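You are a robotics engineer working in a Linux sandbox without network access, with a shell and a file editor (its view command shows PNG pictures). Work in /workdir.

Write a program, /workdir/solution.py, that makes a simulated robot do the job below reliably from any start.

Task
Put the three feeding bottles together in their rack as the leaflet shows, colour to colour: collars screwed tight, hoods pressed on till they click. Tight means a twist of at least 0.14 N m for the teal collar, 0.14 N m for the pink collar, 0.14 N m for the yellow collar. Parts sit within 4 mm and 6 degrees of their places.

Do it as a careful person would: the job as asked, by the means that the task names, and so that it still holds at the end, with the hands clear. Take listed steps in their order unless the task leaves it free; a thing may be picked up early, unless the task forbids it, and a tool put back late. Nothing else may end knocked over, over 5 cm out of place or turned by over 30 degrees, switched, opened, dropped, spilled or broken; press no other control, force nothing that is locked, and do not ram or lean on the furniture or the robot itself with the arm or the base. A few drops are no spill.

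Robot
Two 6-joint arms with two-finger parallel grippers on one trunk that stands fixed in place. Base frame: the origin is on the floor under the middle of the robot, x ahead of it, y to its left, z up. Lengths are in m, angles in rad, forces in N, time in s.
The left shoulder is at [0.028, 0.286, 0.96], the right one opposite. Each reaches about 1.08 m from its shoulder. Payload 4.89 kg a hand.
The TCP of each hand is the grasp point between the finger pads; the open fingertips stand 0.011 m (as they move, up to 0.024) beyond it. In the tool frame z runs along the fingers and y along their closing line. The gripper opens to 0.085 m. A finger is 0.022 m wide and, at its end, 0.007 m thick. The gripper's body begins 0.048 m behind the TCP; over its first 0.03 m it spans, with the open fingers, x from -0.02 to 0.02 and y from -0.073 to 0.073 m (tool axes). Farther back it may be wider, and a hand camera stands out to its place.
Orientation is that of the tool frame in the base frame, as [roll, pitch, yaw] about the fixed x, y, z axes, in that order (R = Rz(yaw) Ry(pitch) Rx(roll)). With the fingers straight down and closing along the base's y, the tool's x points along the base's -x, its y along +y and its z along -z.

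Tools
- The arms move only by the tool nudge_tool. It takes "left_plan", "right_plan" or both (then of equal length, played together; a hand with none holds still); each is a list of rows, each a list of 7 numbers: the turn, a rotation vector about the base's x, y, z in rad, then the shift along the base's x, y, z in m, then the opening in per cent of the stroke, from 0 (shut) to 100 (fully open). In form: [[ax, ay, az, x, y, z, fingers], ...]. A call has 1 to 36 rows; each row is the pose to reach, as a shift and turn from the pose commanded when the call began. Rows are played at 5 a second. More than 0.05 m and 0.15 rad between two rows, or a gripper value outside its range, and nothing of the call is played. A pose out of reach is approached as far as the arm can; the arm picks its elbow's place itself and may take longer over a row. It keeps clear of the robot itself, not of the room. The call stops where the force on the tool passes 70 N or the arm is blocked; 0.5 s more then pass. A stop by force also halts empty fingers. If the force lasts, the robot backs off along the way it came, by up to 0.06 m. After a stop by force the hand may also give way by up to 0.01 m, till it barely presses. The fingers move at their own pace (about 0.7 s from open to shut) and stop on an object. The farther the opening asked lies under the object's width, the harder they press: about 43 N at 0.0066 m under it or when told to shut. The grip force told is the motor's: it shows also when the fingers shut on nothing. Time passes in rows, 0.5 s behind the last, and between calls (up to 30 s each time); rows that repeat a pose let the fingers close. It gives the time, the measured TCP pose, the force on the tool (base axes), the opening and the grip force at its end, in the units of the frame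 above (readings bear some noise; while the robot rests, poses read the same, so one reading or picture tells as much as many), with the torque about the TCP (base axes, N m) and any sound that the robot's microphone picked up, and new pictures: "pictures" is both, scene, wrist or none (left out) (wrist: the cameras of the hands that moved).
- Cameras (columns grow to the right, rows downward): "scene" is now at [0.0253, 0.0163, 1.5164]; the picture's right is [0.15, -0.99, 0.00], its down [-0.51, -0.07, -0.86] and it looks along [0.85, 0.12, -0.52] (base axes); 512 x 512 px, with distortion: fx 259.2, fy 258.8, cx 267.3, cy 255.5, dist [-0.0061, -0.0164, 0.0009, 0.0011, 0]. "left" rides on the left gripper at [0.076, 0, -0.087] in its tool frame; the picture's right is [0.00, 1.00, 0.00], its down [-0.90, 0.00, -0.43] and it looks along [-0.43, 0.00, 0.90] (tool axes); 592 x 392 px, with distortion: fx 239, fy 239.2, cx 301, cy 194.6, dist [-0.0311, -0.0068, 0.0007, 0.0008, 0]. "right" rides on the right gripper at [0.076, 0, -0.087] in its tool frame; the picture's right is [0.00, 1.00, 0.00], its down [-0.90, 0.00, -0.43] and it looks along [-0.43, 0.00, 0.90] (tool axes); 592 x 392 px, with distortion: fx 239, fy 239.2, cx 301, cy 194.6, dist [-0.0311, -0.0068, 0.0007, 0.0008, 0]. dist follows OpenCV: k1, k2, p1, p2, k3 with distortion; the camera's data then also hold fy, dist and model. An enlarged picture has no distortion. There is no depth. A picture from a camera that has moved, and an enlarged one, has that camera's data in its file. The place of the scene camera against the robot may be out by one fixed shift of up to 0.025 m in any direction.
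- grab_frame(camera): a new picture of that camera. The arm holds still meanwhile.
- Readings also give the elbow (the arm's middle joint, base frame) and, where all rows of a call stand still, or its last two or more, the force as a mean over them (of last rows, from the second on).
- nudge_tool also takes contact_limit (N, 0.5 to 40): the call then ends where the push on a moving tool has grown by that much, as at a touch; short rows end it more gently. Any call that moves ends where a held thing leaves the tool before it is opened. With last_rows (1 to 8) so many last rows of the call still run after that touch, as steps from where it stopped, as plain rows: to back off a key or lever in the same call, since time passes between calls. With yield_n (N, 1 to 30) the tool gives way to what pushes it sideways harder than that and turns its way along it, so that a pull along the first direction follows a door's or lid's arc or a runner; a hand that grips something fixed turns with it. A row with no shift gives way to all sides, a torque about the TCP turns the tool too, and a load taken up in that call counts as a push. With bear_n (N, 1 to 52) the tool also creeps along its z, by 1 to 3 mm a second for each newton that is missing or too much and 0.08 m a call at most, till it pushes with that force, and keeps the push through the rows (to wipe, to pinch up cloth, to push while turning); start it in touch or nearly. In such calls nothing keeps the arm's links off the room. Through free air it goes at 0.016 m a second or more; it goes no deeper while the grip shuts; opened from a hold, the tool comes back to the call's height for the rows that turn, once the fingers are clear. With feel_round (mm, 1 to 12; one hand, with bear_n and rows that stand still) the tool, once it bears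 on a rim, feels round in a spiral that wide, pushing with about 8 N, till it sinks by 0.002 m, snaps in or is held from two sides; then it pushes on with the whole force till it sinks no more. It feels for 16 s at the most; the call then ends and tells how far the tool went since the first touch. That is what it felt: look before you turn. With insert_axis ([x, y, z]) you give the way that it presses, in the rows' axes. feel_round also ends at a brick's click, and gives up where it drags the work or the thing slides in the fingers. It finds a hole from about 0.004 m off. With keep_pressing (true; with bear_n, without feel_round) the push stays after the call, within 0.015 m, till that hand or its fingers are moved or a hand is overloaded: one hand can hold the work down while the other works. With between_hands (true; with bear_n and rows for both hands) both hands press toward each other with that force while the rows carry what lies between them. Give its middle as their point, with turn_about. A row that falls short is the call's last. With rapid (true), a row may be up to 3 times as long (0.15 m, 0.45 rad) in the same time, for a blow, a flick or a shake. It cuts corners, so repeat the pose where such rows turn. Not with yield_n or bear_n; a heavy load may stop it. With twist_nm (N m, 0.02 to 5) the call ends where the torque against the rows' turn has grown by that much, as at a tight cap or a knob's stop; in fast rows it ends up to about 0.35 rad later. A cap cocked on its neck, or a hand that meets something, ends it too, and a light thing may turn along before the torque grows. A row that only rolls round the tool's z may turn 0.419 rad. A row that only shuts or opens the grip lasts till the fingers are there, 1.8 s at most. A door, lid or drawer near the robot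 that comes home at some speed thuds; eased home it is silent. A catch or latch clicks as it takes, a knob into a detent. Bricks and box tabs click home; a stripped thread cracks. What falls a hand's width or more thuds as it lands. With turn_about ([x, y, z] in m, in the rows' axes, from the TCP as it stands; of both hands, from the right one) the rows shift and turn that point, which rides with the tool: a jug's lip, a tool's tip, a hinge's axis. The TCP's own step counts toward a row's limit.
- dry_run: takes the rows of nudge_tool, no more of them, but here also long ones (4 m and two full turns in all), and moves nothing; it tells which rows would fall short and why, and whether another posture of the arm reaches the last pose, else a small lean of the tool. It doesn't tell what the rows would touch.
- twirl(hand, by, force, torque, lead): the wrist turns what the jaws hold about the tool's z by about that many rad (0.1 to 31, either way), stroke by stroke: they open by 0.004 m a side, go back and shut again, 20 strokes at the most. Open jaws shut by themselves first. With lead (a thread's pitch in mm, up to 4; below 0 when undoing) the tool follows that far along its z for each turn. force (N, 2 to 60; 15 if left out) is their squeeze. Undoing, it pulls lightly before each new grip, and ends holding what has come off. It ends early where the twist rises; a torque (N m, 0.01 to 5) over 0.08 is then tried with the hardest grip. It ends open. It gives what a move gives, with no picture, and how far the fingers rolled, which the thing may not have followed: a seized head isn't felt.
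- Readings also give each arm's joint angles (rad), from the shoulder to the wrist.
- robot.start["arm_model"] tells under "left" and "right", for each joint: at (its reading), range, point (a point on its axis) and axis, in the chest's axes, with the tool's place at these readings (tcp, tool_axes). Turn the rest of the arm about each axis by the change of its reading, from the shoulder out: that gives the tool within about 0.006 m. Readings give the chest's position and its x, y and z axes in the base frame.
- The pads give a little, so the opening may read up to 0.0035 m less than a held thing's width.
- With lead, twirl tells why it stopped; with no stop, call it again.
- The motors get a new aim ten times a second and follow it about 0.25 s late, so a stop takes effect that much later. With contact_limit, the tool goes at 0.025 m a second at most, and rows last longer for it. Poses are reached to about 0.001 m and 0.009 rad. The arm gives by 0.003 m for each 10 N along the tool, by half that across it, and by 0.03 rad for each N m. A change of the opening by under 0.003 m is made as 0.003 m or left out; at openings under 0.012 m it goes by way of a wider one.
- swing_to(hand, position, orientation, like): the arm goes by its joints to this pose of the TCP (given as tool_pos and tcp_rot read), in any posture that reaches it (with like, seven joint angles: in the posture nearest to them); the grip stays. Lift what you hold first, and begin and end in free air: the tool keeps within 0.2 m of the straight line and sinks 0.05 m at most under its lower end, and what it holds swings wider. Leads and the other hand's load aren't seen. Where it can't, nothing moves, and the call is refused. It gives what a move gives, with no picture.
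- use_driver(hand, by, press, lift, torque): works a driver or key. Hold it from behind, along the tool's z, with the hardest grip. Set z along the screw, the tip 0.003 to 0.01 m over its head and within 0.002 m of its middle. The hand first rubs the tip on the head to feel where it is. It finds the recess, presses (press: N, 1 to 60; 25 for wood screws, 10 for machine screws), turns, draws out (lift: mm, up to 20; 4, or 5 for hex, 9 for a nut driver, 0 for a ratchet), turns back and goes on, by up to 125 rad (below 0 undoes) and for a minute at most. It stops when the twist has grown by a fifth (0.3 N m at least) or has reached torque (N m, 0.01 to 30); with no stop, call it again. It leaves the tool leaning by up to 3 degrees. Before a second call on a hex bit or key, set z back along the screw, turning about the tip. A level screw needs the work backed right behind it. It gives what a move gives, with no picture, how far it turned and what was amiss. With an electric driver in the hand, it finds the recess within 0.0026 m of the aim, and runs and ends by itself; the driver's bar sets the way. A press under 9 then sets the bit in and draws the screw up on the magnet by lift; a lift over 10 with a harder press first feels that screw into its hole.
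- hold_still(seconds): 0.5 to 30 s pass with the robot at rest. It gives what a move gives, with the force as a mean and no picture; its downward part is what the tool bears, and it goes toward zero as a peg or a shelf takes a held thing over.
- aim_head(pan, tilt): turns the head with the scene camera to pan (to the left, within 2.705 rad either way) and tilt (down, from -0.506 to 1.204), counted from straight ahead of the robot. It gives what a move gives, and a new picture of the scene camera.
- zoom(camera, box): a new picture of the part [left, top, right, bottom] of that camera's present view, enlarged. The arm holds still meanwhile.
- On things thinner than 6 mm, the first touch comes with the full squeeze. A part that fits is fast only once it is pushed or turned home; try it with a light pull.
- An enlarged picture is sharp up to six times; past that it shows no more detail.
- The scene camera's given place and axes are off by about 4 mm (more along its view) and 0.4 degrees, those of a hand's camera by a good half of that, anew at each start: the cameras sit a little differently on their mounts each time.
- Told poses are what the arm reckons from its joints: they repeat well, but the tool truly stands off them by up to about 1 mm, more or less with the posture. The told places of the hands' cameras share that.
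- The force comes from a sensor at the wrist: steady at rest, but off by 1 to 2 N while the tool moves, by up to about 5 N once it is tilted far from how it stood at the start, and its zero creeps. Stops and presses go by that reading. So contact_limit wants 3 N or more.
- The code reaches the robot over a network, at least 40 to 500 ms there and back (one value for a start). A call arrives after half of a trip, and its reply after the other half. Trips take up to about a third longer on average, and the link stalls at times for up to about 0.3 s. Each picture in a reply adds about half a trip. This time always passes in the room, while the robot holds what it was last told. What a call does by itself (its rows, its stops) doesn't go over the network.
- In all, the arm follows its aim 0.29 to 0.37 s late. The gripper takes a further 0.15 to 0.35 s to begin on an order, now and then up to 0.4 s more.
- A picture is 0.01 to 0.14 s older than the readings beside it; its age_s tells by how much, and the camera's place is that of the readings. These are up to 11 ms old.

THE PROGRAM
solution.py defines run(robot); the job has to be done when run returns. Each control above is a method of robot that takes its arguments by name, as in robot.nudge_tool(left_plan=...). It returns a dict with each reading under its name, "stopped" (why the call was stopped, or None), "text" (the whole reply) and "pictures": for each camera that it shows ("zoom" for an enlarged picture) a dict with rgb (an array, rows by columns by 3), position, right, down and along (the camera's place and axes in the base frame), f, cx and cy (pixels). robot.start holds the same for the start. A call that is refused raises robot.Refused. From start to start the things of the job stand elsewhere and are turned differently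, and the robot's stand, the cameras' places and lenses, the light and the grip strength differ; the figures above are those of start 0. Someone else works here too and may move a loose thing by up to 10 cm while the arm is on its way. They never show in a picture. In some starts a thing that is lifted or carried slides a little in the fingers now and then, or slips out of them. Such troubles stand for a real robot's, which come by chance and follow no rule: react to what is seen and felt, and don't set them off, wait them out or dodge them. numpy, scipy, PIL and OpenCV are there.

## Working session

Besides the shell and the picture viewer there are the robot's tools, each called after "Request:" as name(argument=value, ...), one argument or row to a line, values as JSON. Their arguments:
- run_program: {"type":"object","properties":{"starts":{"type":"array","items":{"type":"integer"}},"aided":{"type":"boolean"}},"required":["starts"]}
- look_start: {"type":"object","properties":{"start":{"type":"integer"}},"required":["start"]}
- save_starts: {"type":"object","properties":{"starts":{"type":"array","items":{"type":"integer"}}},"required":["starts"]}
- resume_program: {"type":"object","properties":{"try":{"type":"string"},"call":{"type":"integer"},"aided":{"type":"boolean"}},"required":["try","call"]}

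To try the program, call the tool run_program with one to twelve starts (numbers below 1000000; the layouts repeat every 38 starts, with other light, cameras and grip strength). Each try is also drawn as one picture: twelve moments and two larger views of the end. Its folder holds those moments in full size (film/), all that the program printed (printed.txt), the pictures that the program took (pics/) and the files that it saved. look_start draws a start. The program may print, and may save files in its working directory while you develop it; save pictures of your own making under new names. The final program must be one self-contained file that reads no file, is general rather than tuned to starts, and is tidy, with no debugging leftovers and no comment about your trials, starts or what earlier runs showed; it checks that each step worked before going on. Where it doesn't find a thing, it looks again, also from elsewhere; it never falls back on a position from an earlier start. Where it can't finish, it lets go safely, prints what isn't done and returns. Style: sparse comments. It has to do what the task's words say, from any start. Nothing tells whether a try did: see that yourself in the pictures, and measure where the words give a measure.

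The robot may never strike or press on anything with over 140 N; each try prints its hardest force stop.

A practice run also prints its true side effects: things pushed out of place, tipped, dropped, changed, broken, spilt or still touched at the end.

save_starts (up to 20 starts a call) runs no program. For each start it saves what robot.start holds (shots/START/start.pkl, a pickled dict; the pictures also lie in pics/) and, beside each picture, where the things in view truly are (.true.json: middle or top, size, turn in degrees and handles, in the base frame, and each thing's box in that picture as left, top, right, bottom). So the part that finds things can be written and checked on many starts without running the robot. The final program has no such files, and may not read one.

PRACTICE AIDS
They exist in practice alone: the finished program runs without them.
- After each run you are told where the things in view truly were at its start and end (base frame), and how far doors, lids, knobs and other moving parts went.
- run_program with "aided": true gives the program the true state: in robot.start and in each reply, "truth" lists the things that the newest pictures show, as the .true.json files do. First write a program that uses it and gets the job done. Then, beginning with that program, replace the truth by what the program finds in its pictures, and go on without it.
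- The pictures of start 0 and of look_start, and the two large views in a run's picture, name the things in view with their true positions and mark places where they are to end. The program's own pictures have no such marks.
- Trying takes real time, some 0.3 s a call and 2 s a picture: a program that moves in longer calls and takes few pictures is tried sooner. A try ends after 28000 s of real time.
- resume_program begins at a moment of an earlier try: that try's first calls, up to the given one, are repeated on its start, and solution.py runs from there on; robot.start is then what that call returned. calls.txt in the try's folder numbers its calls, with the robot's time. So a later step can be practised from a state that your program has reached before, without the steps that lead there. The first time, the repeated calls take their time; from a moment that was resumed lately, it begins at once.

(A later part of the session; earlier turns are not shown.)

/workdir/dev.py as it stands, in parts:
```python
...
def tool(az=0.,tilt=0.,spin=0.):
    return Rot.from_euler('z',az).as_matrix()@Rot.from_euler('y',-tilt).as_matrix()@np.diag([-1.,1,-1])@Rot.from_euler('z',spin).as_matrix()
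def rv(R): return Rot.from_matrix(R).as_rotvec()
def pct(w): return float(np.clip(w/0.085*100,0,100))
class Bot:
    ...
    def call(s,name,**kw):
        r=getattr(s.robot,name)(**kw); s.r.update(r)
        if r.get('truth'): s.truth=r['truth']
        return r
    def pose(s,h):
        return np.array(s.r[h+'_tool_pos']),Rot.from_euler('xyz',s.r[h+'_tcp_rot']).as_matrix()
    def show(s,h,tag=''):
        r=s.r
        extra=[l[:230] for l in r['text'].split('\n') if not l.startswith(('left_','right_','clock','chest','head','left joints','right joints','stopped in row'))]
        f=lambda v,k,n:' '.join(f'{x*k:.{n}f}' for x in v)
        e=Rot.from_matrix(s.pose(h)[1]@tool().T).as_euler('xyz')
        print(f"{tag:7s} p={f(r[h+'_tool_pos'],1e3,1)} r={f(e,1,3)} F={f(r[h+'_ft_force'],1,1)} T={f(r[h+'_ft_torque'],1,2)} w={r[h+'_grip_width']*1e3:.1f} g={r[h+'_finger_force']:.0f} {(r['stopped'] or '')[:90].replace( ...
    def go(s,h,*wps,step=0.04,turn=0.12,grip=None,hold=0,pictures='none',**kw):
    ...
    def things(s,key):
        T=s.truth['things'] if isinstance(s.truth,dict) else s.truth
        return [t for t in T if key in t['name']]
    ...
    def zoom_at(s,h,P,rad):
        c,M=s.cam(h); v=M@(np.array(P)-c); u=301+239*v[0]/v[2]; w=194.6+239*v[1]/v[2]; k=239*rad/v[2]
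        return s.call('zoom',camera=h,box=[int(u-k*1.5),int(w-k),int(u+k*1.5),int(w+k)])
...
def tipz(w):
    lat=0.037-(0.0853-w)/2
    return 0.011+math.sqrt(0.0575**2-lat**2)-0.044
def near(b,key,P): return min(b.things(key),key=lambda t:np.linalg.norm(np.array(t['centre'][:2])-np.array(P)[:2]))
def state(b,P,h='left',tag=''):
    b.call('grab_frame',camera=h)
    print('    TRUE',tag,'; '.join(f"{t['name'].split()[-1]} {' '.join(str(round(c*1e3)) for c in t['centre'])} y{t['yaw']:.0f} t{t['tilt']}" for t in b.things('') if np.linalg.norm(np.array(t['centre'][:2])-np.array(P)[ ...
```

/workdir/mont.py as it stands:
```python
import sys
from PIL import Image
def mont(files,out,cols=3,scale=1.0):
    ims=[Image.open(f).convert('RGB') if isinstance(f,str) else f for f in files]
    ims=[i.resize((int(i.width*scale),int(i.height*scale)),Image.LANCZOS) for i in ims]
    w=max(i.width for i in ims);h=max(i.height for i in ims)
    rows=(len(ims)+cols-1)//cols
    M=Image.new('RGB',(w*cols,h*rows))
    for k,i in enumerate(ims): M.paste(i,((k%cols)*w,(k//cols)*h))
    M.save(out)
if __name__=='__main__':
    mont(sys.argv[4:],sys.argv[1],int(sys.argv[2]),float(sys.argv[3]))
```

Request:
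resume_program(
  try="runs/007_start22",
  call=44,
  aided=true,
)

```text
start 22: the program ran to its end; ended at 176 s after 51 calls; force stops 0; side effects: fb collar1 is still touched; picture: runs/008_start22/film.png
truly, at the start (base frame, m): bottle rack middle [0.739, 0.304, 0.754], turned 11.0 degrees; teal feeding bottle middle [0.888, 0.586, 0.791], turned -70.0 degrees; air vent middle [0.699, 0.607, 0.76], turned 151.0 degrees; bottle teat middle [0.708, 0.102, 0.764], turned 95.0 degrees; pink feeding bottle middle [0.892, 0.505, 0.791], turned 10.0 degrees; air vent middle [0.778, 0.572, 0.76], turned 38.0 degrees; bottle teat middle [0.731, 0.184, 0.76], turned -156.0 degrees; yellow feeding bottle middle [0.83, 0.693, 0.791], turned 113.0 degrees; air vent middle [0.748, 0.502, 0.76], turned -87.0 degrees; bottle teat middle [0.71, -0.09, 0.764], turned -90.0 degrees; teal collar middle [0.79, -0.09, 0.755], turned -90.0 degrees; bottle hood middle [0.87, 0.08, 0.767], turned -90.0 degrees; pink collar middle [0.796, 0.092, 0.755], turned 76.0 degrees; bottle hood middle [0.87, -0.005, 0.767], turned -90.0 degrees; yellow collar middle [0.79, -0.005, 0.755], turned -90.0 degrees; bottle hood middle [0.87, -0.09, 0.767], turned -90.0 degrees
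truly, at the end (base frame, m): bottle rack middle [0.739, 0.304, 0.754], turned 11.0 degrees; teal feeding bottle middle [0.888, 0.586, 0.791], turned -70.0 degrees; bottle teat middle [0.71, 0.097, 0.764], turned 94.0 degrees; pink feeding bottle middle [0.739, 0.304, 0.794], turned -167.0 degrees; air vent middle [0.778, 0.572, 0.76], turned 38.0 degrees; bottle teat middle [0.74, 0.303, 0.863], turned 25.0 degrees; air vent middle [0.748, 0.502, 0.76], turned -87.0 degrees; bottle teat middle [0.712, -0.095, 0.764], turned -90.0 degrees; teal collar middle [0.792, -0.096, 0.755], turned -90.0 degrees; bottle hood middle [0.872, 0.074, 0.767], turned -90.0 degrees; pink collar middle [0.739, 0.304, 0.842], turned 83.0 degrees; bottle hood middle [0.872, -0.011, 0.767], turned -90.0 degrees; yellow collar middle [0.792, -0.011, 0.755], turned -90.0 degrees; bottle hood middle [0.872, -0.096, 0.767], turned -90.0 degrees; bottle tray middle [0.799, 0.589, 0.745], turned -87.0 degrees; collar tray middle [0.792, -0.011, 0.745], turned -90.0 degrees
11 t0; vent 739 304 837 y-72 t0; bottle 738 304 793 y-144 t0; teat 739 304 863 y-20 t0; collar 738 304 845 y85 t0
grip    p=738.4 304.6 856.6 r=0.004 0.002 -1.622 F=-0.2 0.2 0.8 T=-0.04 -0.03 0.00 w=54.8 g=38  
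    TRUE  rack 739 304 754 y11 t0; vent 739 304 837 y-72 t0; bottle 738 304 793 y-144 t0; teat 739 304 863 y-20 t0; collar 738 304 845 y85 t0
F5      p=739.4 304.1 856.0 r=0.004 0.000 -2.817 F=-1.7 -0.1 5.8 T=0.03 0.00 0.01 w=54.8 g=38  
    TRUE  rack 739 304 754 y11 t0; vent 739 304 837 y-73 t0; bottle 739 304 793 y-145 t0; teat 739 304 863 y-21 t0; collar 739 304 844 y17 t0
F5      p=739.0 304.4 853.7 r=0.002 0.004 -2.824 F=-0.6 -0.6 6.1 T=-0.12 0.05 0.02 w=54.0 g=34  
    TRUE  rack 739 304 754 y11 t0; vent 739 304 837 y-75 t0; bottle 739 304 793 y-147 t0; teat 739 304 863 y-22 t0; collar 739 304 844 y-52 t0
F10     p=738.9 304.0 850.9 r=-0.004 0.011 -2.821 F=-2.4 0.3 10.6 T=-0.02 0.05 0.03 w=54.0 g=42  
    TRUE  rack 739 304 754 y11 t0; vent 740 304 837 y-76 t0; bottle 739 304 793 y-148 t0; teat 740 304 863 y-23 t0; collar 739 304 843 y-121 t0
F10     p=739.4 304.2 846.5 r=0.002 -0.002 -2.819 F=-1.7 0.7 9.2 T=0.19 0.15 0.01 w=54.8 g=36  
    TRUE  rack 739 304 754 y11 t0; vent 739 304 837 y-77 t0; bottle 740 304 793 y-150 t0; teat 739 304 863 y-25 t0; collar 740 304 843 y171 t0
F20     p=739.2 303.6 842.0 r=0.007 0.010 -2.823 F=-2.1 0.7 20.0 T=0.06 0.15 0.03 w=54.4 g=41  
    TRUE  rack 739 304 754 y11 t0; vent 739 304 837 y-79 t0; bottle 740 303 793 y-151 t0; teat 740 303 863 y-26 t0; collar 740 304 842 y102 t0
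F20     p=738.4 303.5 834.5 r=0.011 -0.004 -1.758 F=0.1 0.8 1.0 T=0.11 -0.06 -0.03 w=53.6 g=41 stopped in row 4 the torque grew by the amount asked; the commanded pose is n 
    TRUE  rack 739 304 754 y11 t0; vent 739 303 838 y-24 t0; bottle 739 304 794 y-157 t0; teat 740 304 863 y29 t0; collar 739 304 842 y96 t0
F30     p=740.0 304.3 834.5 r=0.016 -0.007 -1.770 F=-0.8 -1.0 0.3 T=-0.02 -0.13 -0.01 w=54.0 g=35 stopped in row 4 the torque grew by the amount asked; the commanded pose is n 
    TRUE  rack 739 304 754 y11 t0; vent 740 304 837 y-29 t0; bottle 740 304 794 y-163 t0; teat 741 304 863 y24 t0; collar 740 304 842 y90 t0
F30     p=739.7 303.6 834.3 r=0.012 -0.008 -1.761 F=0.3 1.5 1.2 T=-0.01 -0.07 -0.02 w=54.4 g=35 stopped in row 4 the torque grew by the amount asked; the commanded pose is n 
    TRUE  rack 739 304 754 y11 t0; vent 740 303 837 y-31 t0; bottle 740 304 794 y-167 t0; teat 740 303 863 y23 t0; collar 739 304 842 y83 t0
```

```bash
cd /workdir; head -7 runs/008_start22/printed.txt; python3 mont.py v/a.png 3 0.9 $(ls runs/007_start22/pics/*zoom.png) $(ls runs/008_start22/pics/*zoom.png | tail -1) $(ls runs/008_start22/pics/*left.png | tail -1)  $(ls runs/007_start22/pics/*left.png | tail -3 | head -1)
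```

```text
grip    p=739.1 304.7 856.3 r=-0.001 0.001 0.192 F=0.3 0.4 1.0 T=-0.07 0.03 0.00 w=54.8 g=36  
    TRUE  rack 739 304 754 y11 t0; vent 739 304 838 y161 t1; bottle 739 304 794 y89 t1; teat 739 304 863 y-146 t1; collar 739 304 846 y69 t1
twirl   p=738.7 304.7 856.3 r=0.001 0.003 -0.713 F=-0.1 0.2 0.1 T=-0.02 -0.01 -0.03 w=68.9 g=0  ['fingers rolled: 3.002', 'strokes: 3']
    TRUE  rack 739 304 754 y11 t0; vent 738 305 837 y38 t0; bottle 738 305 793 y-34 t0; teat 738 305 863 y90 t0; collar 738 305 845 y-103 t0
twirl   p=738.4 304.6 856.4 r=0.004 0.002 -1.622 F=-0.3 0.3 0.1 T=-0.05 -0.05 0.00 w=68.9 g=0  ['fingers rolled: 3.002', 'strokes: 3']
    TRUE  rack 739 304 754 y11 t0; vent 739 304 837 y-72 t0; bottle 738 304 793 y-144 t0; teat 739 304 863 y-20 t0; collar 738 304 845 y85 t0
grip    p=738.4 304.6 856.6 r=0.004 0.002 -1.622 F=-0.2 0.2 0.8 T=-0.04 -0.03 0.00 w=54.8 g=38  
```

View /workdir/v/a.png

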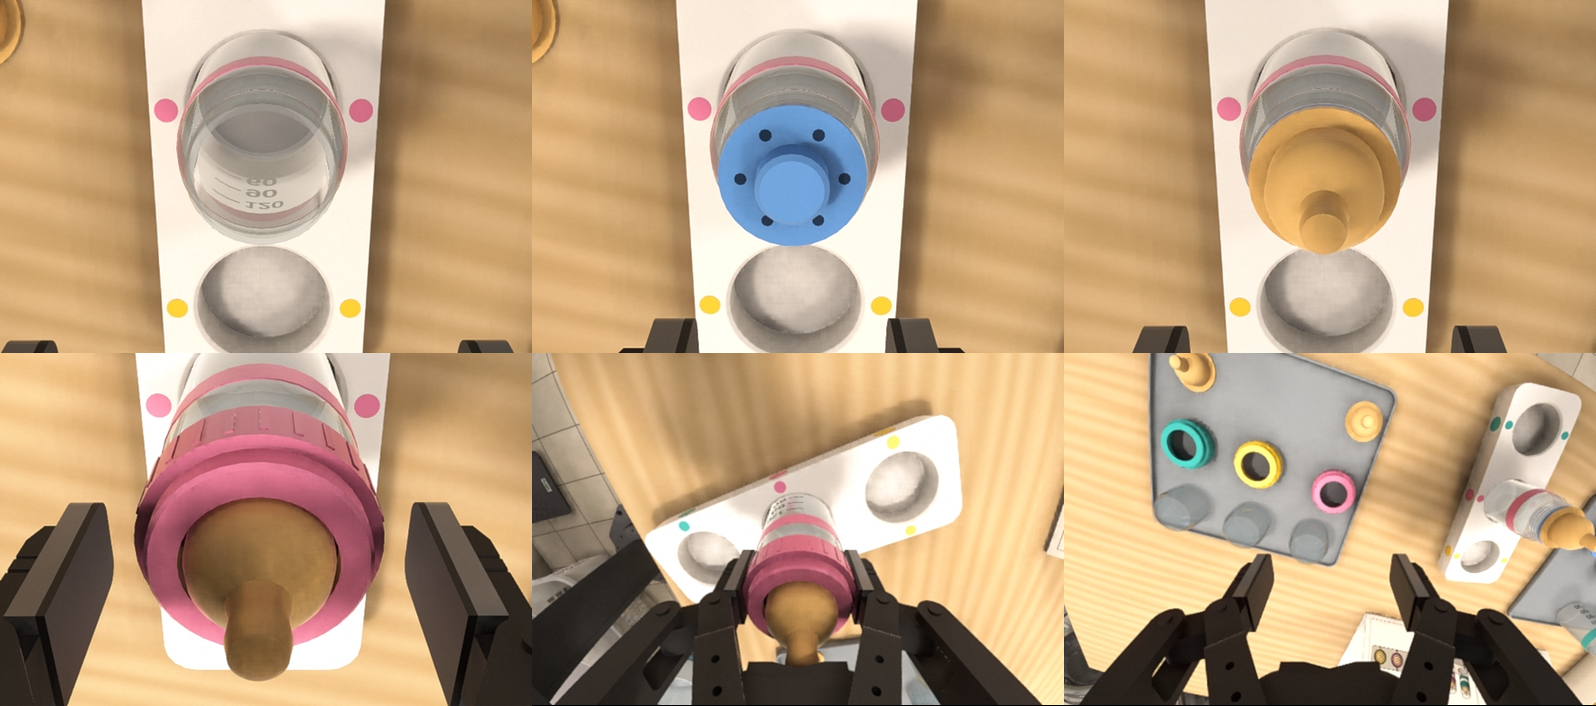

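```bash
cd /workdir
cat > solution.py <<'E'
import sys; sys.path.insert(0,'/workdir')
from dev import *
def run(robot):
    b=Bot(robot); h='left'
    C=np.array([.739,.304,.754])
    def st():
        b.call('grab_frame',camera=h)
        c=near(b,'pink collar',C);o=near(b,'pink feeding',C);t=near(b,'teat',C)
        print('     collar z',c['centre'][2],'yaw',c['yaw'],'bottle',o['yaw'],'rel',(c['yaw']-o['yaw'])%360,'teat',t['yaw'],'rack',[(r['centre'],r['yaw']) for r in b.things('rack')])
    def stroke(F,a,tw,w=.040,turn=.1):
        b.go(h,([C[0],C[1],.835+.0175+tipz(.05)],tool(.2)),grip=pct(.06),hold=1)
        b.go(h,grip=pct(w),hold=1); b.show(h,'grip')
        p,R=b.pose(h)
        b.go(h,(p,R),hold=4,bear_n=F,keep_pressing=True); b.show(h,'bear')
        p,R=b.pose(h)
        r=b.go(h,(p,Rot.from_euler('z',a).as_matrix()@R),turn=turn,bear_n=F,twist_nm=tw); b.show(h,'F%d'%F); st()
        if r['stopped']: print(r['stopped'])
        b.go(h,grip=pct(.06),hold=1); b.show(h,'open')
    b.go(h,grip=pct(.068),hold=1); st()
    for k in range(3): stroke(10,-2.2,.2,turn=.2)
    stroke(10,-1.2,.2)
    stroke(10,-1.2,.2)
    stroke(20,-1.2,.2)
E

```

```text
(no output)
```

Request:
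resume_program(
  try="runs/007_start22",
  call=44,
  aided=true,
)

```text
start 22: the program ran to its end; ended at 141 s after 38 calls; force stops 0; side effects: none; picture: runs/009_start22/film.png
truly, at the start (base frame, m): bottle rack middle [0.739, 0.304, 0.754], turned 11.0 degrees; teal feeding bottle middle [0.888, 0.586, 0.791], turned -70.0 degrees; air vent middle [0.699, 0.607, 0.76], turned 151.0 degrees; bottle teat middle [0.708, 0.102, 0.764], turned 95.0 degrees; pink feeding bottle middle [0.892, 0.505, 0.791], turned 10.0 degrees; air vent middle [0.778, 0.572, 0.76], turned 38.0 degrees; bottle teat middle [0.731, 0.184, 0.76], turned -156.0 degrees; yellow feeding bottle middle [0.83, 0.693, 0.791], turned 113.0 degrees; air vent middle [0.748, 0.502, 0.76], turned -87.0 degrees; bottle teat middle [0.71, -0.09, 0.764], turned -90.0 degrees; teal collar middle [0.79, -0.09, 0.755], turned -90.0 degrees; bottle hood middle [0.87, 0.08, 0.767], turned -90.0 degrees; pink collar middle [0.796, 0.092, 0.755], turned 76.0 degrees; bottle hood middle [0.87, -0.005, 0.767], turned -90.0 degrees; yellow collar middle [0.79, -0.005, 0.755], turned -90.0 degrees; bottle hood middle [0.87, -0.09, 0.767], turned -90.0 degrees
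truly, at the end (base frame, m): bottle rack middle [0.739, 0.304, 0.754], turned 11.0 degrees; teal feeding bottle middle [0.888, 0.586, 0.791], turned -70.0 degrees; bottle teat middle [0.71, 0.097, 0.764], turned 94.0 degrees; pink feeding bottle middle [0.74, 0.303, 0.793], turned 84.0 degrees; air vent middle [0.778, 0.572, 0.76], turned 38.0 degrees; bottle teat middle [0.739, 0.303, 0.863], turned -152.0 degrees; yellow feeding bottle middle [0.83, 0.693, 0.791], turned 113.0 degrees; air vent middle [0.748, 0.502, 0.76], turned -87.0 degrees; bottle teat middle [0.712, -0.095, 0.764], turned -90.0 degrees; teal collar middle [0.792, -0.096, 0.755], turned -90.0 degrees; bottle hood middle [0.872, 0.074, 0.767], turned -90.0 degrees; pink collar middle [0.74, 0.304, 0.841], turned -109.0 degrees; bottle hood middle [0.872, -0.011, 0.767], turned -90.0 degrees; yellow collar middle [0.792, -0.011, 0.755], turned -90.0 degrees; bottle hood middle [0.872, -0.096, 0.767], turned -90.0 degrees; bottle tray middle [0.799, 0.589, 0.745], turned -87.0 degrees
 F=-1.1 0.1 8.6 T=0.12 0.01 0.00 w=48.1 g=42  
F10     p=739.3 304.0 869.0 r=-0.002 -0.003 -1.997 F=-1.1 -0.7 11.1 T=-0.05 0.04 0.02 w=48.1 g=42  
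     collar z 0.844 yaw 177.0 bottle 87.0 rel 90.0 teat -149.0 rack [([0.739, 0.304, 0.754], 11.0)]
open    p=739.2 303.8 869.1 r=-0.002 -0.003 -1.997 F=0.2 -0.3 -0.1 T=0.07 0.02 -0.01 w=60.1 g=0  
grip    p=739.0 304.7 869.0 r=-0.006 -0.004 0.194 F=0.4 0.1 0.3 T=0.00 0.06 0.00 w=47.3 g=40  
bear    p=739.3 304.3 868.8 r=-0.002 -0.003 0.194 F=-0.9 0.4 8.6 T=0.07 0.15 -0.01 w=47.3 g=41  
F10     p=739.1 303.8 867.7 r=-0.001 -0.001 -2.004 F=-0.9 -1.3 10.2 T=-0.21 0.04 0.04 w=47.3 g=41  
     collar z 0.843 yaw 51.0 bottle 86.0 rel 325.0 teat -150.0 rack [([0.739, 0.304, 0.754], 11.0)]
open    p=739.0 303.9 867.8 r=-0.001 -0.001 -2.004 F=-0.2 0.1 -0.1 T=0.00 -0.02 0.02 w=60.5 g=0  
grip    p=739.2 304.3 869.2 r=-0.004 0.000 0.196 F=-0.2 0.1 0.3 T=0.00 -0.02 -0.01 w=48.1 g=41  
bear    p=739.4 304.1 869.1 r=-0.002 -0.005 0.196 F=-0.9 0.8 10.1 T=0.03 0.00 -0.02 w=48.1 g=42  
F10     p=739.2 304.3 868.2 r=-0.000 -0.005 -1.004 F=-0.2 -0.8 9.7 T=-0.04 -0.01 0.03 w=48.1 g=41  
     collar z 0.842 yaw -18.0 bottle 85.0 rel 257.0 teat -150.0 rack [([0.739, 0.304, 0.754], 11.0)]
open    p=739.5 304.2 868.3 r=-0.002 -0.004 -1.004 F=-0.6 -0.1 -0.3 T=0.03 -0.07 0.02 w=59.6 g=0  
grip    p=738.3 303.9 868.7 r=-0.009 0.004 0.203 F=0.1 0.2 0.1 T=-0.02 0.01 -0.01 w=48.7 g=42  
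bear    p=738.7 304.2 868.5 r=-0.011 0.002 0.203 F=-1.1 -0.4 9.9 T=0.03 -0.07 -0.02 w=48.7 g=41  
F10     p=739.1 304.2 868.1 r=-0.004 0.003 -1.000 F=-1.0 1.8 10.9 T=-0.07 0.02 0.01 w=48.7 g=41  
     collar z 0.842 yaw -87.0 bottle 83.0 rel 190.0 teat -152.0 rack [([0.739, 0.304, 0.754], 11.0)]
open    p=739.2 304.2 868.2 r=-0.006 0.005 -1.000 F=-0.1 0.3 0.0 T=-0.02 -0.02 -0.01 w=60.5 g=0  
grip    p=738.1 303.7 869.1 r=0.000 0.002 0.198 F=-0.1 0.3 -0.1 T=-0.01 0.00 -0.02 w=48.3 g=41  
bear    p=738.8 303.7 868.9 r=0.002 -0.005 0.198 F=-3.8 0.2 19.7 T=0.06 0.02 -0.02 w=48.3 g=41  
F20     p=738.6 303.6 869.1 r=0.002 -0.005 -0.182 F=-1.8 -0.5 2.7 T=-0.15 0.01 -0.07 w=48.3 g=42 stopped in row 5 the torque grew by the amount asked; the commanded pose is n 
     collar z 0.842 yaw -108.0 bottle 84.0 rel 168.0 teat -152.0 rack [([0.739, 0.304, 0.754], 11.0)]
stopped in row 5 (left hand): the torque grew by the amount asked; the commanded pose is now the measured one
open    p=739.6 303.9 867.9 r=0.002 -0.005 -0.180 F=-0.5 0.3 0.5 T=-0.02 -0.06 0.00 w=60.1 g=0
```

```bash
cd /workdir; tail -2 runs/009_start22/calls.txt; cat > solution.py <<'E'
import sys; sys.path.insert(0,'/workdir')
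from dev import *
def run(robot):
    b=Bot(robot); h='left'
    C=np.array([.739,.304,.754])
    def st():
        b.call('grab_frame',camera=h)
        c=near(b,'pink collar',C);o=near(b,'pink feeding',C);t=near(b,'teat',C)
        return f"collar z {c['centre'][2]} bottle {o['yaw']} rel {(c['yaw']-o['yaw'])%360} rack {[r['yaw'] for r in b.things('rack')]}"
    def stroke(F,a,tw,w=.040,turn=.04):
        b.go(h,([C[0],C[1],.869],tool(.2)),grip=pct(.06),hold=1)
        b.go(h,grip=pct(w),hold=1)
        p,R=b.pose(h)
        b.go(h,(p,R),hold=4,bear_n=F,keep_pressing=True)
        p,R=b.pose(h)
        r=b.go(h,(p,Rot.from_euler('z',a).as_matrix()@R),turn=turn,bear_n=F,twist_nm=tw)
        print(f"F{F} a{a} tw{tw} turned {np.degrees(rv(b.pose(h)[1]@R.T)[2]):.1f} Tz {r['left_ft_torque'][2]} {(r['stopped'] or '')[:18]}",[l for l in r['text'].split('\n') if 'sound' in l or 'heard' in l or 'crack' in l],st())
        b.go(h,grip=pct(.06),hold=1)
    stroke(20,-.4,.2)
    stroke(20,.4,.12)
    stroke(20,.4,.16)
    stroke(20,.4,.25)
    stroke(20,-.8,.2)
    stroke(20,-.4,.25)
    stroke(20,-.4,.3)
    stroke(10,-.4,.3)
    stroke(5,-.4,.15)
    stroke(20,-.4,.4)
    stroke(20,-.4,.5)
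    stroke(35,-.4,.5)
    stroke(35,-.4,.7)
    stroke(50,-.4,1.0)
E

```

```text
81 139.8 s grab_frame
82 141.3 s nudge_tool
```

Request:
resume_program(
  try="runs/009_start22",
  call=82,
  aided=true,
)

```text
start 22: the program ran to its end; ended at 282 s after 84 calls; force stops 0; side effects: none; picture: runs/010_start22/film.png
truly, at the start (base frame, m): bottle rack middle [0.739, 0.304, 0.754], turned 11.0 degrees; teal feeding bottle middle [0.888, 0.586, 0.791], turned -70.0 degrees; air vent middle [0.699, 0.607, 0.76], turned 151.0 degrees; bottle teat middle [0.708, 0.102, 0.764], turned 95.0 degrees; pink feeding bottle middle [0.892, 0.505, 0.791], turned 10.0 degrees; air vent middle [0.778, 0.572, 0.76], turned 38.0 degrees; bottle teat middle [0.731, 0.184, 0.76], turned -156.0 degrees; yellow feeding bottle middle [0.83, 0.693, 0.791], turned 113.0 degrees; air vent middle [0.748, 0.502, 0.76], turned -87.0 degrees; bottle teat middle [0.71, -0.09, 0.764], turned -90.0 degrees; teal collar middle [0.79, -0.09, 0.755], turned -90.0 degrees; bottle hood middle [0.87, 0.08, 0.767], turned -90.0 degrees; pink collar middle [0.796, 0.092, 0.755], turned 76.0 degrees; bottle hood middle [0.87, -0.005, 0.767], turned -90.0 degrees; yellow collar middle [0.79, -0.005, 0.755], turned -90.0 degrees; bottle hood middle [0.87, -0.09, 0.767], turned -90.0 degrees
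truly, at the end (base frame, m): bottle rack middle [0.739, 0.304, 0.754], turned 11.0 degrees; teal feeding bottle middle [0.888, 0.586, 0.791], turned -70.0 degrees; bottle teat middle [0.71, 0.097, 0.764], turned 94.0 degrees; pink feeding bottle middle [0.74, 0.305, 0.793], turned -43.0 degrees; air vent middle [0.778, 0.572, 0.76], turned 38.0 degrees; bottle teat middle [0.74, 0.305, 0.863], turned 83.0 degrees; air vent middle [0.748, 0.502, 0.76], turned -87.0 degrees; bottle teat middle [0.712, -0.095, 0.764], turned -90.0 degrees; teal collar middle [0.792, -0.096, 0.755], turned -90.0 degrees; bottle hood middle [0.872, 0.074, 0.767], turned -90.0 degrees; pink collar middle [0.74, 0.305, 0.841], turned 116.0 degrees; bottle hood middle [0.872, -0.011, 0.767], turned -90.0 degrees; yellow collar middle [0.792, -0.011, 0.755], turned -90.0 degrees; bottle hood middle [0.872, -0.096, 0.767], turned -90.0 degrees; bottle tray middle [0.799, 0.589, 0.745], turned -87.0 degrees; collar tray middle [0.792, -0.011, 0.745], turned -90.0 degrees
F20 a-0.4 tw0.2 turned -3.2 Tz -0.05 stopped in row 3 ( [] collar z 0.841 bottle 82.0 rel 166.0 rack [11.0]
F20 a0.4 tw0.12 turned 0.4 Tz -0.01 stopped in row 2 ( [] collar z 0.842 bottle 82.0 rel 166.0 rack [11.0]
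F20 a0.4 tw0.16 turned 7.0 Tz 0.05 stopped in row 5 ( [] collar z 0.842 bottle 81.0 rel 174.0 rack [11.0]
F20 a0.4 tw0.25 turned 22.7 Tz -0.03  [] collar z 0.841 bottle 85.0 rel 193.0 rack [11.0]
F20 a-0.8 tw0.2 turned -26.7 Tz -0.02 stopped in row 13  [] collar z 0.842 bottle 81.0 rel 170.0 rack [11.0]
F20 a-0.4 tw0.25 turned -9.7 Tz -0.02 stopped in row 6 ( [] collar z 0.841 bottle 80.0 rel 162.0 rack [11.0]
F20 a-0.4 tw0.3 turned -5.6 Tz -0.02 stopped in row 4 ( [] collar z 0.841 bottle 76.0 rel 160.0 rack [11.0]
F10 a-0.4 tw0.3 turned -22.7 Tz 0.08  [] collar z 0.841 bottle 54.0 rel 159.0 rack [11.0]
F5 a-0.4 tw0.15 turned -22.8 Tz 0.05  [] collar z 0.841 bottle 31.0 rel 159.0 rack [11.0]
F20 a-0.4 tw0.4 turned -19.6 Tz 0.0 stopped in row 10  [] collar z 0.841 bottle 11.0 rel 160.0 rack [11.0]
F20 a-0.4 tw0.5 turned -22.5 Tz 0.11  [] collar z 0.841 bottle -5.0 rel 159.0 rack [11.0]
F35 a-0.4 tw0.5 turned -19.8 Tz -0.04 stopped in row 10  [] collar z 0.841 bottle -14.0 rel 159.0 rack [11.0]
F35 a-0.4 tw0.7 turned -11.8 Tz -0.04 stopped in row 7 ( [] collar z 0.842 bottle -25.0 rel 159.0 rack [11.0]
F50 a-0.4 tw1.0 turned -22.3 Tz 0.25  [] collar z 0.841 bottle -43.0 rel 159.0 rack [11.0]
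```

```bash
cd /workdir; cat > solution.py <<'E'
import sys; sys.path.insert(0,'/workdir')
from dev import *
def run(robot):
    b=Bot(robot); h='left'
    C=np.array([.739,.304,.754])
    def st():
        b.call('grab_frame',camera=h)
        c=near(b,'pink collar',C);o=near(b,'pink feeding',C);t=near(b,'teat',C)
        return f"bottle {o['yaw']} rel {(c['yaw']-o['yaw'])%360}"
    b.go(h,([C[0],C[1],.869],tool(.2)),grip=pct(.06),hold=1)
    b.call('hold_still',seconds=1); b.show(h,'free')
    b.go(h,grip=pct(.04),hold=1)
    p,R=b.pose(h)
    b.go(h,(p,R),hold=4,bear_n=20,keep_pressing=True)
    b.go(h,(p,Rot.from_euler('z',.8).as_matrix()@R),turn=.05,bear_n=20); print(st())
    F=40
    b.go(h,b.pose(h),hold=4,bear_n=F,keep_pressing=True); b.show(h,'bear')
    for a in [-.2]*2+[-.06]*9+[-.2]*2+[.03]*6:
        p,R=b.pose(h)
        r=b.go(h,(p,Rot.from_euler('z',a).as_matrix()@R),turn=.03,bear_n=F,keep_pressing=True)
        T1=r['left_ft_torque'][2]
        r=b.call('hold_still',seconds=.5);T2=r['left_ft_torque'][2]
        r=b.call('hold_still',seconds=1.5);T3=r['left_ft_torque'][2]
        print(f"{a} yaw {np.degrees(rv(b.pose(h)[1]@tool().T)[2]):.1f} Tz {T1} {T2} {T3} F {r['left_ft_force']} z {r['left_tool_pos'][2]}",st())
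    print(r['text'])
E

```

```text
(no output)
```

Request:
resume_program(
  try="runs/009_start22",
  call=82,
  aided=true,
)

```text
start 22: the program ran to its end; ended at 240 s after 83 calls; force stops 0; side effects: fb collar1 is still touched; picture: runs/011_start22/film.png
truly, at the start (base frame, m): bottle rack middle [0.739, 0.304, 0.754], turned 11.0 degrees; teal feeding bottle middle [0.888, 0.586, 0.791], turned -70.0 degrees; air vent middle [0.699, 0.607, 0.76], turned 151.0 degrees; bottle teat middle [0.708, 0.102, 0.764], turned 95.0 degrees; pink feeding bottle middle [0.892, 0.505, 0.791], turned 10.0 degrees; air vent middle [0.778, 0.572, 0.76], turned 38.0 degrees; bottle teat middle [0.731, 0.184, 0.76], turned -156.0 degrees; yellow feeding bottle middle [0.83, 0.693, 0.791], turned 113.0 degrees; air vent middle [0.748, 0.502, 0.76], turned -87.0 degrees; bottle teat middle [0.71, -0.09, 0.764], turned -90.0 degrees; teal collar middle [0.79, -0.09, 0.755], turned -90.0 degrees; bottle hood middle [0.87, 0.08, 0.767], turned -90.0 degrees; pink collar middle [0.796, 0.092, 0.755], turned 76.0 degrees; bottle hood middle [0.87, -0.005, 0.767], turned -90.0 degrees; yellow collar middle [0.79, -0.005, 0.755], turned -90.0 degrees; bottle hood middle [0.87, -0.09, 0.767], turned -90.0 degrees
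truly, at the end (base frame, m): bottle rack middle [0.739, 0.304, 0.754], turned 11.0 degrees; teal feeding bottle middle [0.888, 0.586, 0.791], turned -70.0 degrees; bottle teat middle [0.71, 0.097, 0.764], turned 94.0 degrees; pink feeding bottle middle [0.741, 0.304, 0.793], turned 70.0 degrees; air vent middle [0.778, 0.572, 0.76], turned 38.0 degrees; bottle teat middle [0.741, 0.304, 0.863], turned -165.0 degrees; air vent middle [0.748, 0.502, 0.76], turned -87.0 degrees; bottle teat middle [0.712, -0.095, 0.764], turned -90.0 degrees; teal collar middle [0.792, -0.096, 0.755], turned -90.0 degrees; bottle hood middle [0.872, 0.074, 0.767], turned -90.0 degrees; pink collar middle [0.741, 0.304, 0.841], turned -129.0 degrees; bottle hood middle [0.872, -0.011, 0.767], turned -90.0 degrees; yellow collar middle [0.792, -0.011, 0.755], turned -90.0 degrees; bottle hood middle [0.872, -0.096, 0.767], turned -90.0 degrees; bottle tray middle [0.799, 0.589, 0.745], turned -87.0 degrees; collar tray middle [0.792, -0.011, 0.745], turned -90.0 degrees
 -0.02 w=48.7 g=42  
-0.2 yaw 45.9 Tz 0.04 0.01 0.01 F [-4.4, -0.8, 40.0] z 0.8658 bottle 87.0 rel 199.0
-0.2 yaw 34.7 Tz 0.03 0.0 0.0 F [-4.4, -0.4, 39.9] z 0.8657 bottle 87.0 rel 188.0
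-0.06 yaw 31.2 Tz 0.04 0.01 -0.01 F [-4.4, -0.5, 40.2] z 0.8656 bottle 86.0 rel 185.0
-0.06 yaw 27.7 Tz 0.07 0.02 0.01 F [-4.6, -0.3, 40.1] z 0.8656 bottle 86.0 rel 182.0
-0.06 yaw 24.3 Tz 0.07 0.01 -0.01 F [-4.3, -0.7, 39.9] z 0.8656 bottle 85.0 rel 179.0
-0.06 yaw 20.9 Tz 0.09 0.02 0.0 F [-3.9, -0.7, 38.5] z 0.8656 bottle 84.0 rel 177.0
-0.06 yaw 17.3 Tz 0.11 0.01 0.0 F [-4.4, -0.3, 38.0] z 0.8655 bottle 83.0 rel 174.0
-0.06 yaw 13.9 Tz 0.1 0.01 -0.01 F [-4.8, 0.1, 40.0] z 0.8655 bottle 82.0 rel 172.0
-0.06 yaw 10.1 Tz 0.15 0.02 0.0 F [-5.4, 1.1, 39.5] z 0.8655 bottle 81.0 rel 169.0
-0.06 yaw 7.0 Tz 0.12 0.02 -0.01 F [-4.9, 0.0, 40.1] z 0.8653 bottle 79.0 rel 168.0
-0.06 yaw 3.3 Tz 0.15 0.02 0.0 F [-5.1, -0.4, 39.6] z 0.8653 bottle 78.0 rel 165.0
-0.2 yaw -7.8 Tz 0.3 0.0 0.03 F [-3.6, 0.7, 40.4] z 0.8652 bottle 73.0 rel 159.0
-0.2 yaw -19.3 Tz 0.28 0.01 0.0 F [-3.6, 1.7, 40.0] z 0.8652 bottle 62.0 rel 159.0
0.03 yaw -17.6 Tz -0.16 -0.04 -0.02 F [-4.5, -0.1, 40.2] z 0.8653 bottle 63.0 rel 160.0
0.03 yaw -16.1 Tz -0.14 -0.02 0.0 F [-4.3, 0.4, 40.2] z 0.8653 bottle 64.0 rel 160.0
0.03 yaw -14.4 Tz -0.13 -0.02 -0.01 F [-4.2, -0.1, 39.9] z 0.8653 bottle 66.0 rel 160.0
0.03 yaw -12.9 Tz -0.13 -0.02 -0.01 F [-4.4, 0.1, 40.0] z 0.8656 bottle 67.0 rel 160.0
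0.03 yaw -11.0 Tz -0.12 -0.01 0.01 F [-4.3, -0.5, 39.8] z 0.8656 bottle 69.0 rel 160.0
0.03 yaw -9.3 Tz -0.13 -0.03 -0.02 F [-3.7, -0.2, 39.3] z 0.8655 bottle 70.0 rel 161.0
clock: 239.5
left_tool_pos: [0.7402, 0.3042, 0.8655]
left_tcp_rot: [3.141, 0.009, 2.979]
left_ft_force: [-3.7, -0.2, 39.3]
left_mean force: [-3.79, -0.06, 39.36]
left_still pressing with: 40
left_ft_torque: [-0.08, 0.08, -0.02]
left_grip_width: 0.0487
left_finger_force: 41.6
left_joint angles: [-0.028, 0.604, 0.0, 1.515, 2.126, 1.567, -0.19]
left_elbow: [0.301, 0.4199, 1.3099]
right_tool_pos: [0.6358, -0.1163, 1.0279]
right_tcp_rot: [-3.141, 0.0, 3.141]
right_ft_force: [0.1, 0.7, 1.1]
right_mean force: [0.24, 0.64, 0.9]
right_ft_torque: [-0.1, 0.02, -0.01]
right_grip_width: 0.0853
right_finger_force: 0.1
right_joint angles: [0.278, 0.375, 0.0, 1.417, 1.791, 1.571, 0.279]
right_elbow: [0.2082, -0.37, 1.3551]
chest position: [-0.0008, -0.0005, 0.9597]
chest axes: [[1.0, 0.0, 0.0011], [0.0, 1.0, 0.0004], [-0.0011, -0.0004, 1.0]]
head pan, tilt: [0.297, 0.77]
```

```bash
cd /workdir
tail -1 runs/011_start22/calls.txt; cat > solution.py <<'E'
import sys; sys.path.insert(0,'/workdir')
from dev import *
def run(robot):
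    b=Bot(robot); h='left'
    C=np.array([.7405,.304,.754])
    b.go(h,grip=pct(.06),hold=1)
    b.go(h,[C[0],C[1],.96]); b.go(h,([.8,.15,.98],tool(-.3)),pictures='both')
    def pick(t,ztip,w,az,tilt,sq=0.004,op=.016):
        P=np.array(t['centre']); R=tool(az,tilt)
        G=np.array([P[0],P[1],t['foot_top_z'][0]+ztip])-R[:,2]*tipz(w)
        b.go(h,(G+[0,0,.12],R),grip=pct(w+op),pictures='wrist')
        t=near(b,t['name'],P);P=np.array(t['centre']);foot=t['foot_top_z'][0]
        G=np.array([P[0],P[1],foot+ztip])-R[:,2]*(tipz(w)-.0)+np.array([np.cos(az),np.sin(az),0])*np.sin(tilt)*.006
        b.go(h,G+[0,0,.1],G+[0,0,.01],G,hold=1)
        b.go(h,grip=pct(w-sq),hold=1); b.show(h,'grip')
        b.go(h,G+[0,0,.16],hold=2); state(b,P); b.zoom_at(h,[P[0],P[1],foot+.18],.045)
        return R.T@(G-[P[0],P[1],foot])
    def put(C,zfoot,off,az,tilt,lim=4,depth=.04):
        R=tool(az,tilt); G=np.array([C[0],C[1],zfoot])+R@off
        b.go(h,(G+[0,0,.035],R),hold=1)
        b.go(h,G,hold=2)
        b.go(h,G-[0,0,depth],contact_limit=lim,step=.003); b.show(h,'touch'); print('   foot z %.4f'%(b.pose(h)[0]-R@off)[2]); state(b,C)
    def release(C,w):
        b.go(h,grip=pct(w+.012),hold=1)
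        b.go(h,b.pose(h)[0]+[0,0,.08]); state(b,C); b.zoom_at(h,[C[0],C[1],.86],.05)
    t=near(b,'hood',[.872,.074])
    off=pick(t,.014,.055,-.4,.26)
    put(C,.875,off,.19,.26); release(C,.055)
    b.go(h,([C[0],C[1],.945],tool(.19)),grip=0,hold=3)
    for lim in(4,10,10,10):
        b.go(h,[C[0],C[1],.905],contact_limit=lim,step=.001); b.show(h,'press'); state(b,C)
    b.go(h,[C[0],C[1],.97]); b.go(h,grip=100,hold=1); b.zoom_at(h,[C[0],C[1],.86],.05)
    b.go(h,([.8,.5,1.0],tool(0)),pictures='wrist')
    D=C+.085*np.array([np.cos(.192),np.sin(.192),0])
    off=pick(b.things('yellow feeding')[0],.052,.054,.3,.26)
    b.go(h,b.pose(h)[0]+[-.05,-.2,0])
    put(D,.785,off,.19,.26,depth=.05); release(D,.054)
    b.go(h,([.75,.5,1.0],tool(0)),pictures='wrist')
    off=pick(near(b,'vent',[.748,.502]),.0275,.021,.1,.26)
    put(D,.85,off,.19,.26); release(D,.021)
    b.go(h,([.7,.1,1.0],tool(0)),pictures='wrist')
    off=pick(near(b,'teat',[.71,.097]),.0285,.012,-.4,.26,sq=.005,op=.02)
    put(D,.865,off,.19,.26); release(D,.012)
E

```

```text
165 239.6 s grab_frame
```

Request:
resume_program(
  try="runs/011_start22",
  call=165,
  aided=true,
)

```text
start 22: the program ran to its end; ended at 342 s after 75 calls; force stops 0; side effects: none; picture: runs/012_start22/film.png
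truly, at the start (base frame, m): bottle rack middle [0.739, 0.304, 0.754], turned 11.0 degrees; teal feeding bottle middle [0.888, 0.586, 0.791], turned -70.0 degrees; air vent middle [0.699, 0.607, 0.76], turned 151.0 degrees; bottle teat middle [0.708, 0.102, 0.764], turned 95.0 degrees; pink feeding bottle middle [0.892, 0.505, 0.791], turned 10.0 degrees; air vent middle [0.778, 0.572, 0.76], turned 38.0 degrees; bottle teat middle [0.731, 0.184, 0.76], turned -156.0 degrees; yellow feeding bottle middle [0.83, 0.693, 0.791], turned 113.0 degrees; air vent middle [0.748, 0.502, 0.76], turned -87.0 degrees; bottle teat middle [0.71, -0.09, 0.764], turned -90.0 degrees; teal collar middle [0.79, -0.09, 0.755], turned -90.0 degrees; bottle hood middle [0.87, 0.08, 0.767], turned -90.0 degrees; pink collar middle [0.796, 0.092, 0.755], turned 76.0 degrees; bottle hood middle [0.87, -0.005, 0.767], turned -90.0 degrees; yellow collar middle [0.79, -0.005, 0.755], turned -90.0 degrees; bottle hood middle [0.87, -0.09, 0.767], turned -90.0 degrees
truly, at the end (base frame, m): bottle rack middle [0.739, 0.304, 0.754], turned 11.0 degrees; teal feeding bottle middle [0.888, 0.586, 0.791], turned -70.0 degrees; bottle teat middle [0.822, 0.321, 0.863], turned 124.0 degrees; pink feeding bottle middle [0.74, 0.304, 0.793], turned 70.0 degrees; air vent middle [0.778, 0.572, 0.76], turned 38.0 degrees; bottle teat middle [0.74, 0.303, 0.863], turned -165.0 degrees; yellow feeding bottle middle [0.822, 0.32, 0.793], turned 108.0 degrees; air vent middle [0.822, 0.321, 0.837], turned -82.0 degrees; bottle teat middle [0.712, -0.095, 0.764], turned -90.0 degrees; teal collar middle [0.792, -0.096, 0.755], turned -90.0 degrees; bottle hood middle [0.741, 0.304, 0.87], turned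 -58.0 degrees; pink collar middle [0.74, 0.304, 0.841], turned -129.0 degrees; bottle hood middle [0.872, -0.011, 0.767], turned -90.0 degrees; yellow collar middle [0.792, -0.011, 0.755], turned -90.0 degrees; bottle hood middle [0.872, -0.096, 0.767], turned -90.0 degrees; bottle leaflet middle [1.089, 0.42, 0.873], turned -91.0 degrees
40.6 304.1 916.3 r=-0.004 -0.002 0.194 F=0.0 0.2 2.0 T=0.00 -0.03 0.00 w=0.0 g=34 stopped in row 7 the force on the tool changed by as much as was asked; the c 
    TRUE  rack 739 304 754 y11 t0; bottle 740 304 793 y70 t0; teat 740 303 863 y-165 t0; hood 740 304 870 y-58 t0; collar 740 304 841 y-129 t0
press   p=741.0 304.0 916.3 r=-0.004 -0.002 0.194 F=-0.2 -0.1 1.7 T=0.04 0.01 0.00 w=0.0 g=32 stopped in row 7 the force on the tool changed by as much as was asked; the c 
    TRUE  rack 739 304 754 y11 t0; bottle 740 304 793 y70 t0; teat 740 303 863 y-165 t0; hood 740 304 870 y-58 t0; collar 740 304 841 y-129 t0
press   p=741.1 304.4 916.3 r=-0.006 -0.002 0.194 F=0.2 -0.3 1.7 T=0.03 0.05 0.01 w=0.0 g=32 stopped in row 7 the force on the tool changed by as much as was asked; the c 
    TRUE  rack 739 304 754 y11 t0; bottle 740 304 793 y70 t0; teat 740 303 863 y-165 t0; hood 740 304 870 y-58 t0; collar 740 304 841 y-129 t0
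grip    p=826.7 692.9 816.1 r=0.002 -0.265 0.299 F=0.3 0.0 3.3 T=0.08 0.08 0.04 w=53.6 g=20  
    TRUE  rack 739 304 754 y11 t0; bottle 830 692 951 y114 t0
touch   p=819.9 319.8 828.0 r=-0.000 -0.249 0.192 F=0.2 -0.6 1.0 T=0.08 0.18 0.02 w=53.6 g=20 stopped in row 12 the force on the tool changed by as much as was asked; the  
   foot z 0.7563
    TRUE  rack 739 304 754 y11 t0; bottle 823 320 803 y107 t1
    TRUE  rack 739 304 754 y11 t0; bottle 822 320 793 y108 t0
grip    p=744.0 501.8 794.7 r=0.002 -0.264 0.095 F=-0.1 -0.8 0.4 T=0.15 0.00 0.04 w=20.8 g=20  
    TRUE  rack 739 304 754 y11 t0; vent 747 502 921 y-87 t0
touch   p=819.7 319.9 871.7 r=-0.004 -0.257 0.194 F=0.3 -0.7 1.6 T=0.11 0.03 0.04 w=20.8 g=20 stopped in row 13 the force on the tool changed by as much as was asked; the  
   foot z 0.8207
    TRUE  rack 739 304 754 y11 t0; bottle 822 320 794 y108 t0; vent 823 320 838 y-82 t0
    TRUE  rack 739 304 754 y11 t0; bottle 822 320 793 y108 t0; vent 823 320 837 y-82 t0
grip    p=705.6 98.4 795.8 r=-0.004 -0.258 -0.400 F=-0.5 -0.6 0.4 T=0.12 -0.07 0.05 w=9.2 g=13  
    TRUE  rack 739 304 754 y11 t0; teat 710 97 925 y91 t0
touch   p=819.1 319.0 905.5 r=-0.002 -0.256 0.191 F=-0.1 -0.8 1.3 T=0.08 0.01 0.03 w=9.2 g=14 stopped in row 7 the force on the tool changed by as much as was asked; the c 
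   foot z 0.8533
    TRUE  rack 739 304 754 y11 t0; teat 824 320 874 y124 t2; bottle 822 320 793 y108 t0; vent 823 321 837 y-82 t0
    TRUE  rack 739 304 754 y11 t0; teat 822 321 863 y124 t0; bottle 822 320 793 y108 t0; vent 822 321 837 y-82 t0
```

```bash
cd /workdir; head -14 runs/012_start22/printed.txt | cut -c1-420; python3 mont.py v/a.png 3 0.8 $(ls runs/012_start22/pics/*zoom.png | tail -9)
```

```text
grip    p=868.0 75.0 777.5 r=0.002 -0.260 -0.397 F=-0.4 -0.1 0.1 T=0.05 -0.05 0.03 w=52.1 g=1  
    TRUE  rack 739 304 754 y11 t0; hood 873 73 927 y-91 t0
touch   p=737.0 303.0 879.9 r=0.008 -0.265 0.184 F=0.1 -0.6 1.7 T=0.10 0.04 0.03 w=54.4 g=14 stopped in row 13 the force on the tool changed by as much as was asked; the  
   foot z 0.8464
    TRUE  rack 739 304 754 y11 t0; bottle 741 304 794 y70 t0; teat 741 303 863 y-165 t0; hood 742 304 870 y-57 t1; collar 741 304 841 y-129 t0
    TRUE  rack 739 304 754 y11 t0; bottle 740 304 793 y70 t0; teat 740 303 863 y-165 t0; hood 740 304 870 y-58 t0; collar 740 304 841 y-129 t0
press   p=740.9 304.4 916.4 r=-0.006 0.002 0.194 F=-0.2 0.1 1.1 T=0.01 -0.07 0.00 w=0.0 g=34 stopped in row 33 the force on the tool changed by as much as was asked; the  
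    TRUE  rack 739 304 754 y11 t0; bottle 740 304 793 y70 t0; teat 740 303 863 y-165 t0; hood 740 304 870 y-58 t0; collar 740 304 841 y-129 t0
press   p=740.6 304.1 916.3 r=-0.004 -0.002 0.194 F=0.0 0.2 2.0 T=0.00 -0.03 0.00 w=0.0 g=34 stopped in row 7 the force on the tool changed by as much as was asked; the c 
    TRUE  rack 739 304 754 y11 t0; bottle 740 304 793 y70 t0; teat 740 303 863 y-165 t0; hood 740 304 870 y-58 t0; collar 740 304 841 y-129 t0
press   p=741.0 304.0 916.3 r=-0.004 -0.002 0.194 F=-0.2 -0.1 1.7 T=0.04 0.01 0.00 w=0.0 g=32 stopped in row 7 the force on the tool changed by as much as was asked; the c 
    TRUE  rack 739 304 754 y11 t0; bottle 740 304 793 y70 t0; teat 740 303 863 y-165 t0; hood 740 304 870 y-58 t0; collar 740 304 841 y-129 t0
press   p=741.1 304.4 916.3 r=-0.006 -0.002 0.194 F=0.2 -0.3 1.7 T=0.03 0.05 0.01 w=0.0 g=32 stopped in row 7 the force on the tool changed by as much as was asked; the c 
    TRUE  rack 739 304 754 y11 t0; bottle 740 304 793 y70 t0; teat 740 303 863 y-165 t0; hood 740 304 870 y-58 t0; collar 740 304 841 y-129 t0
```

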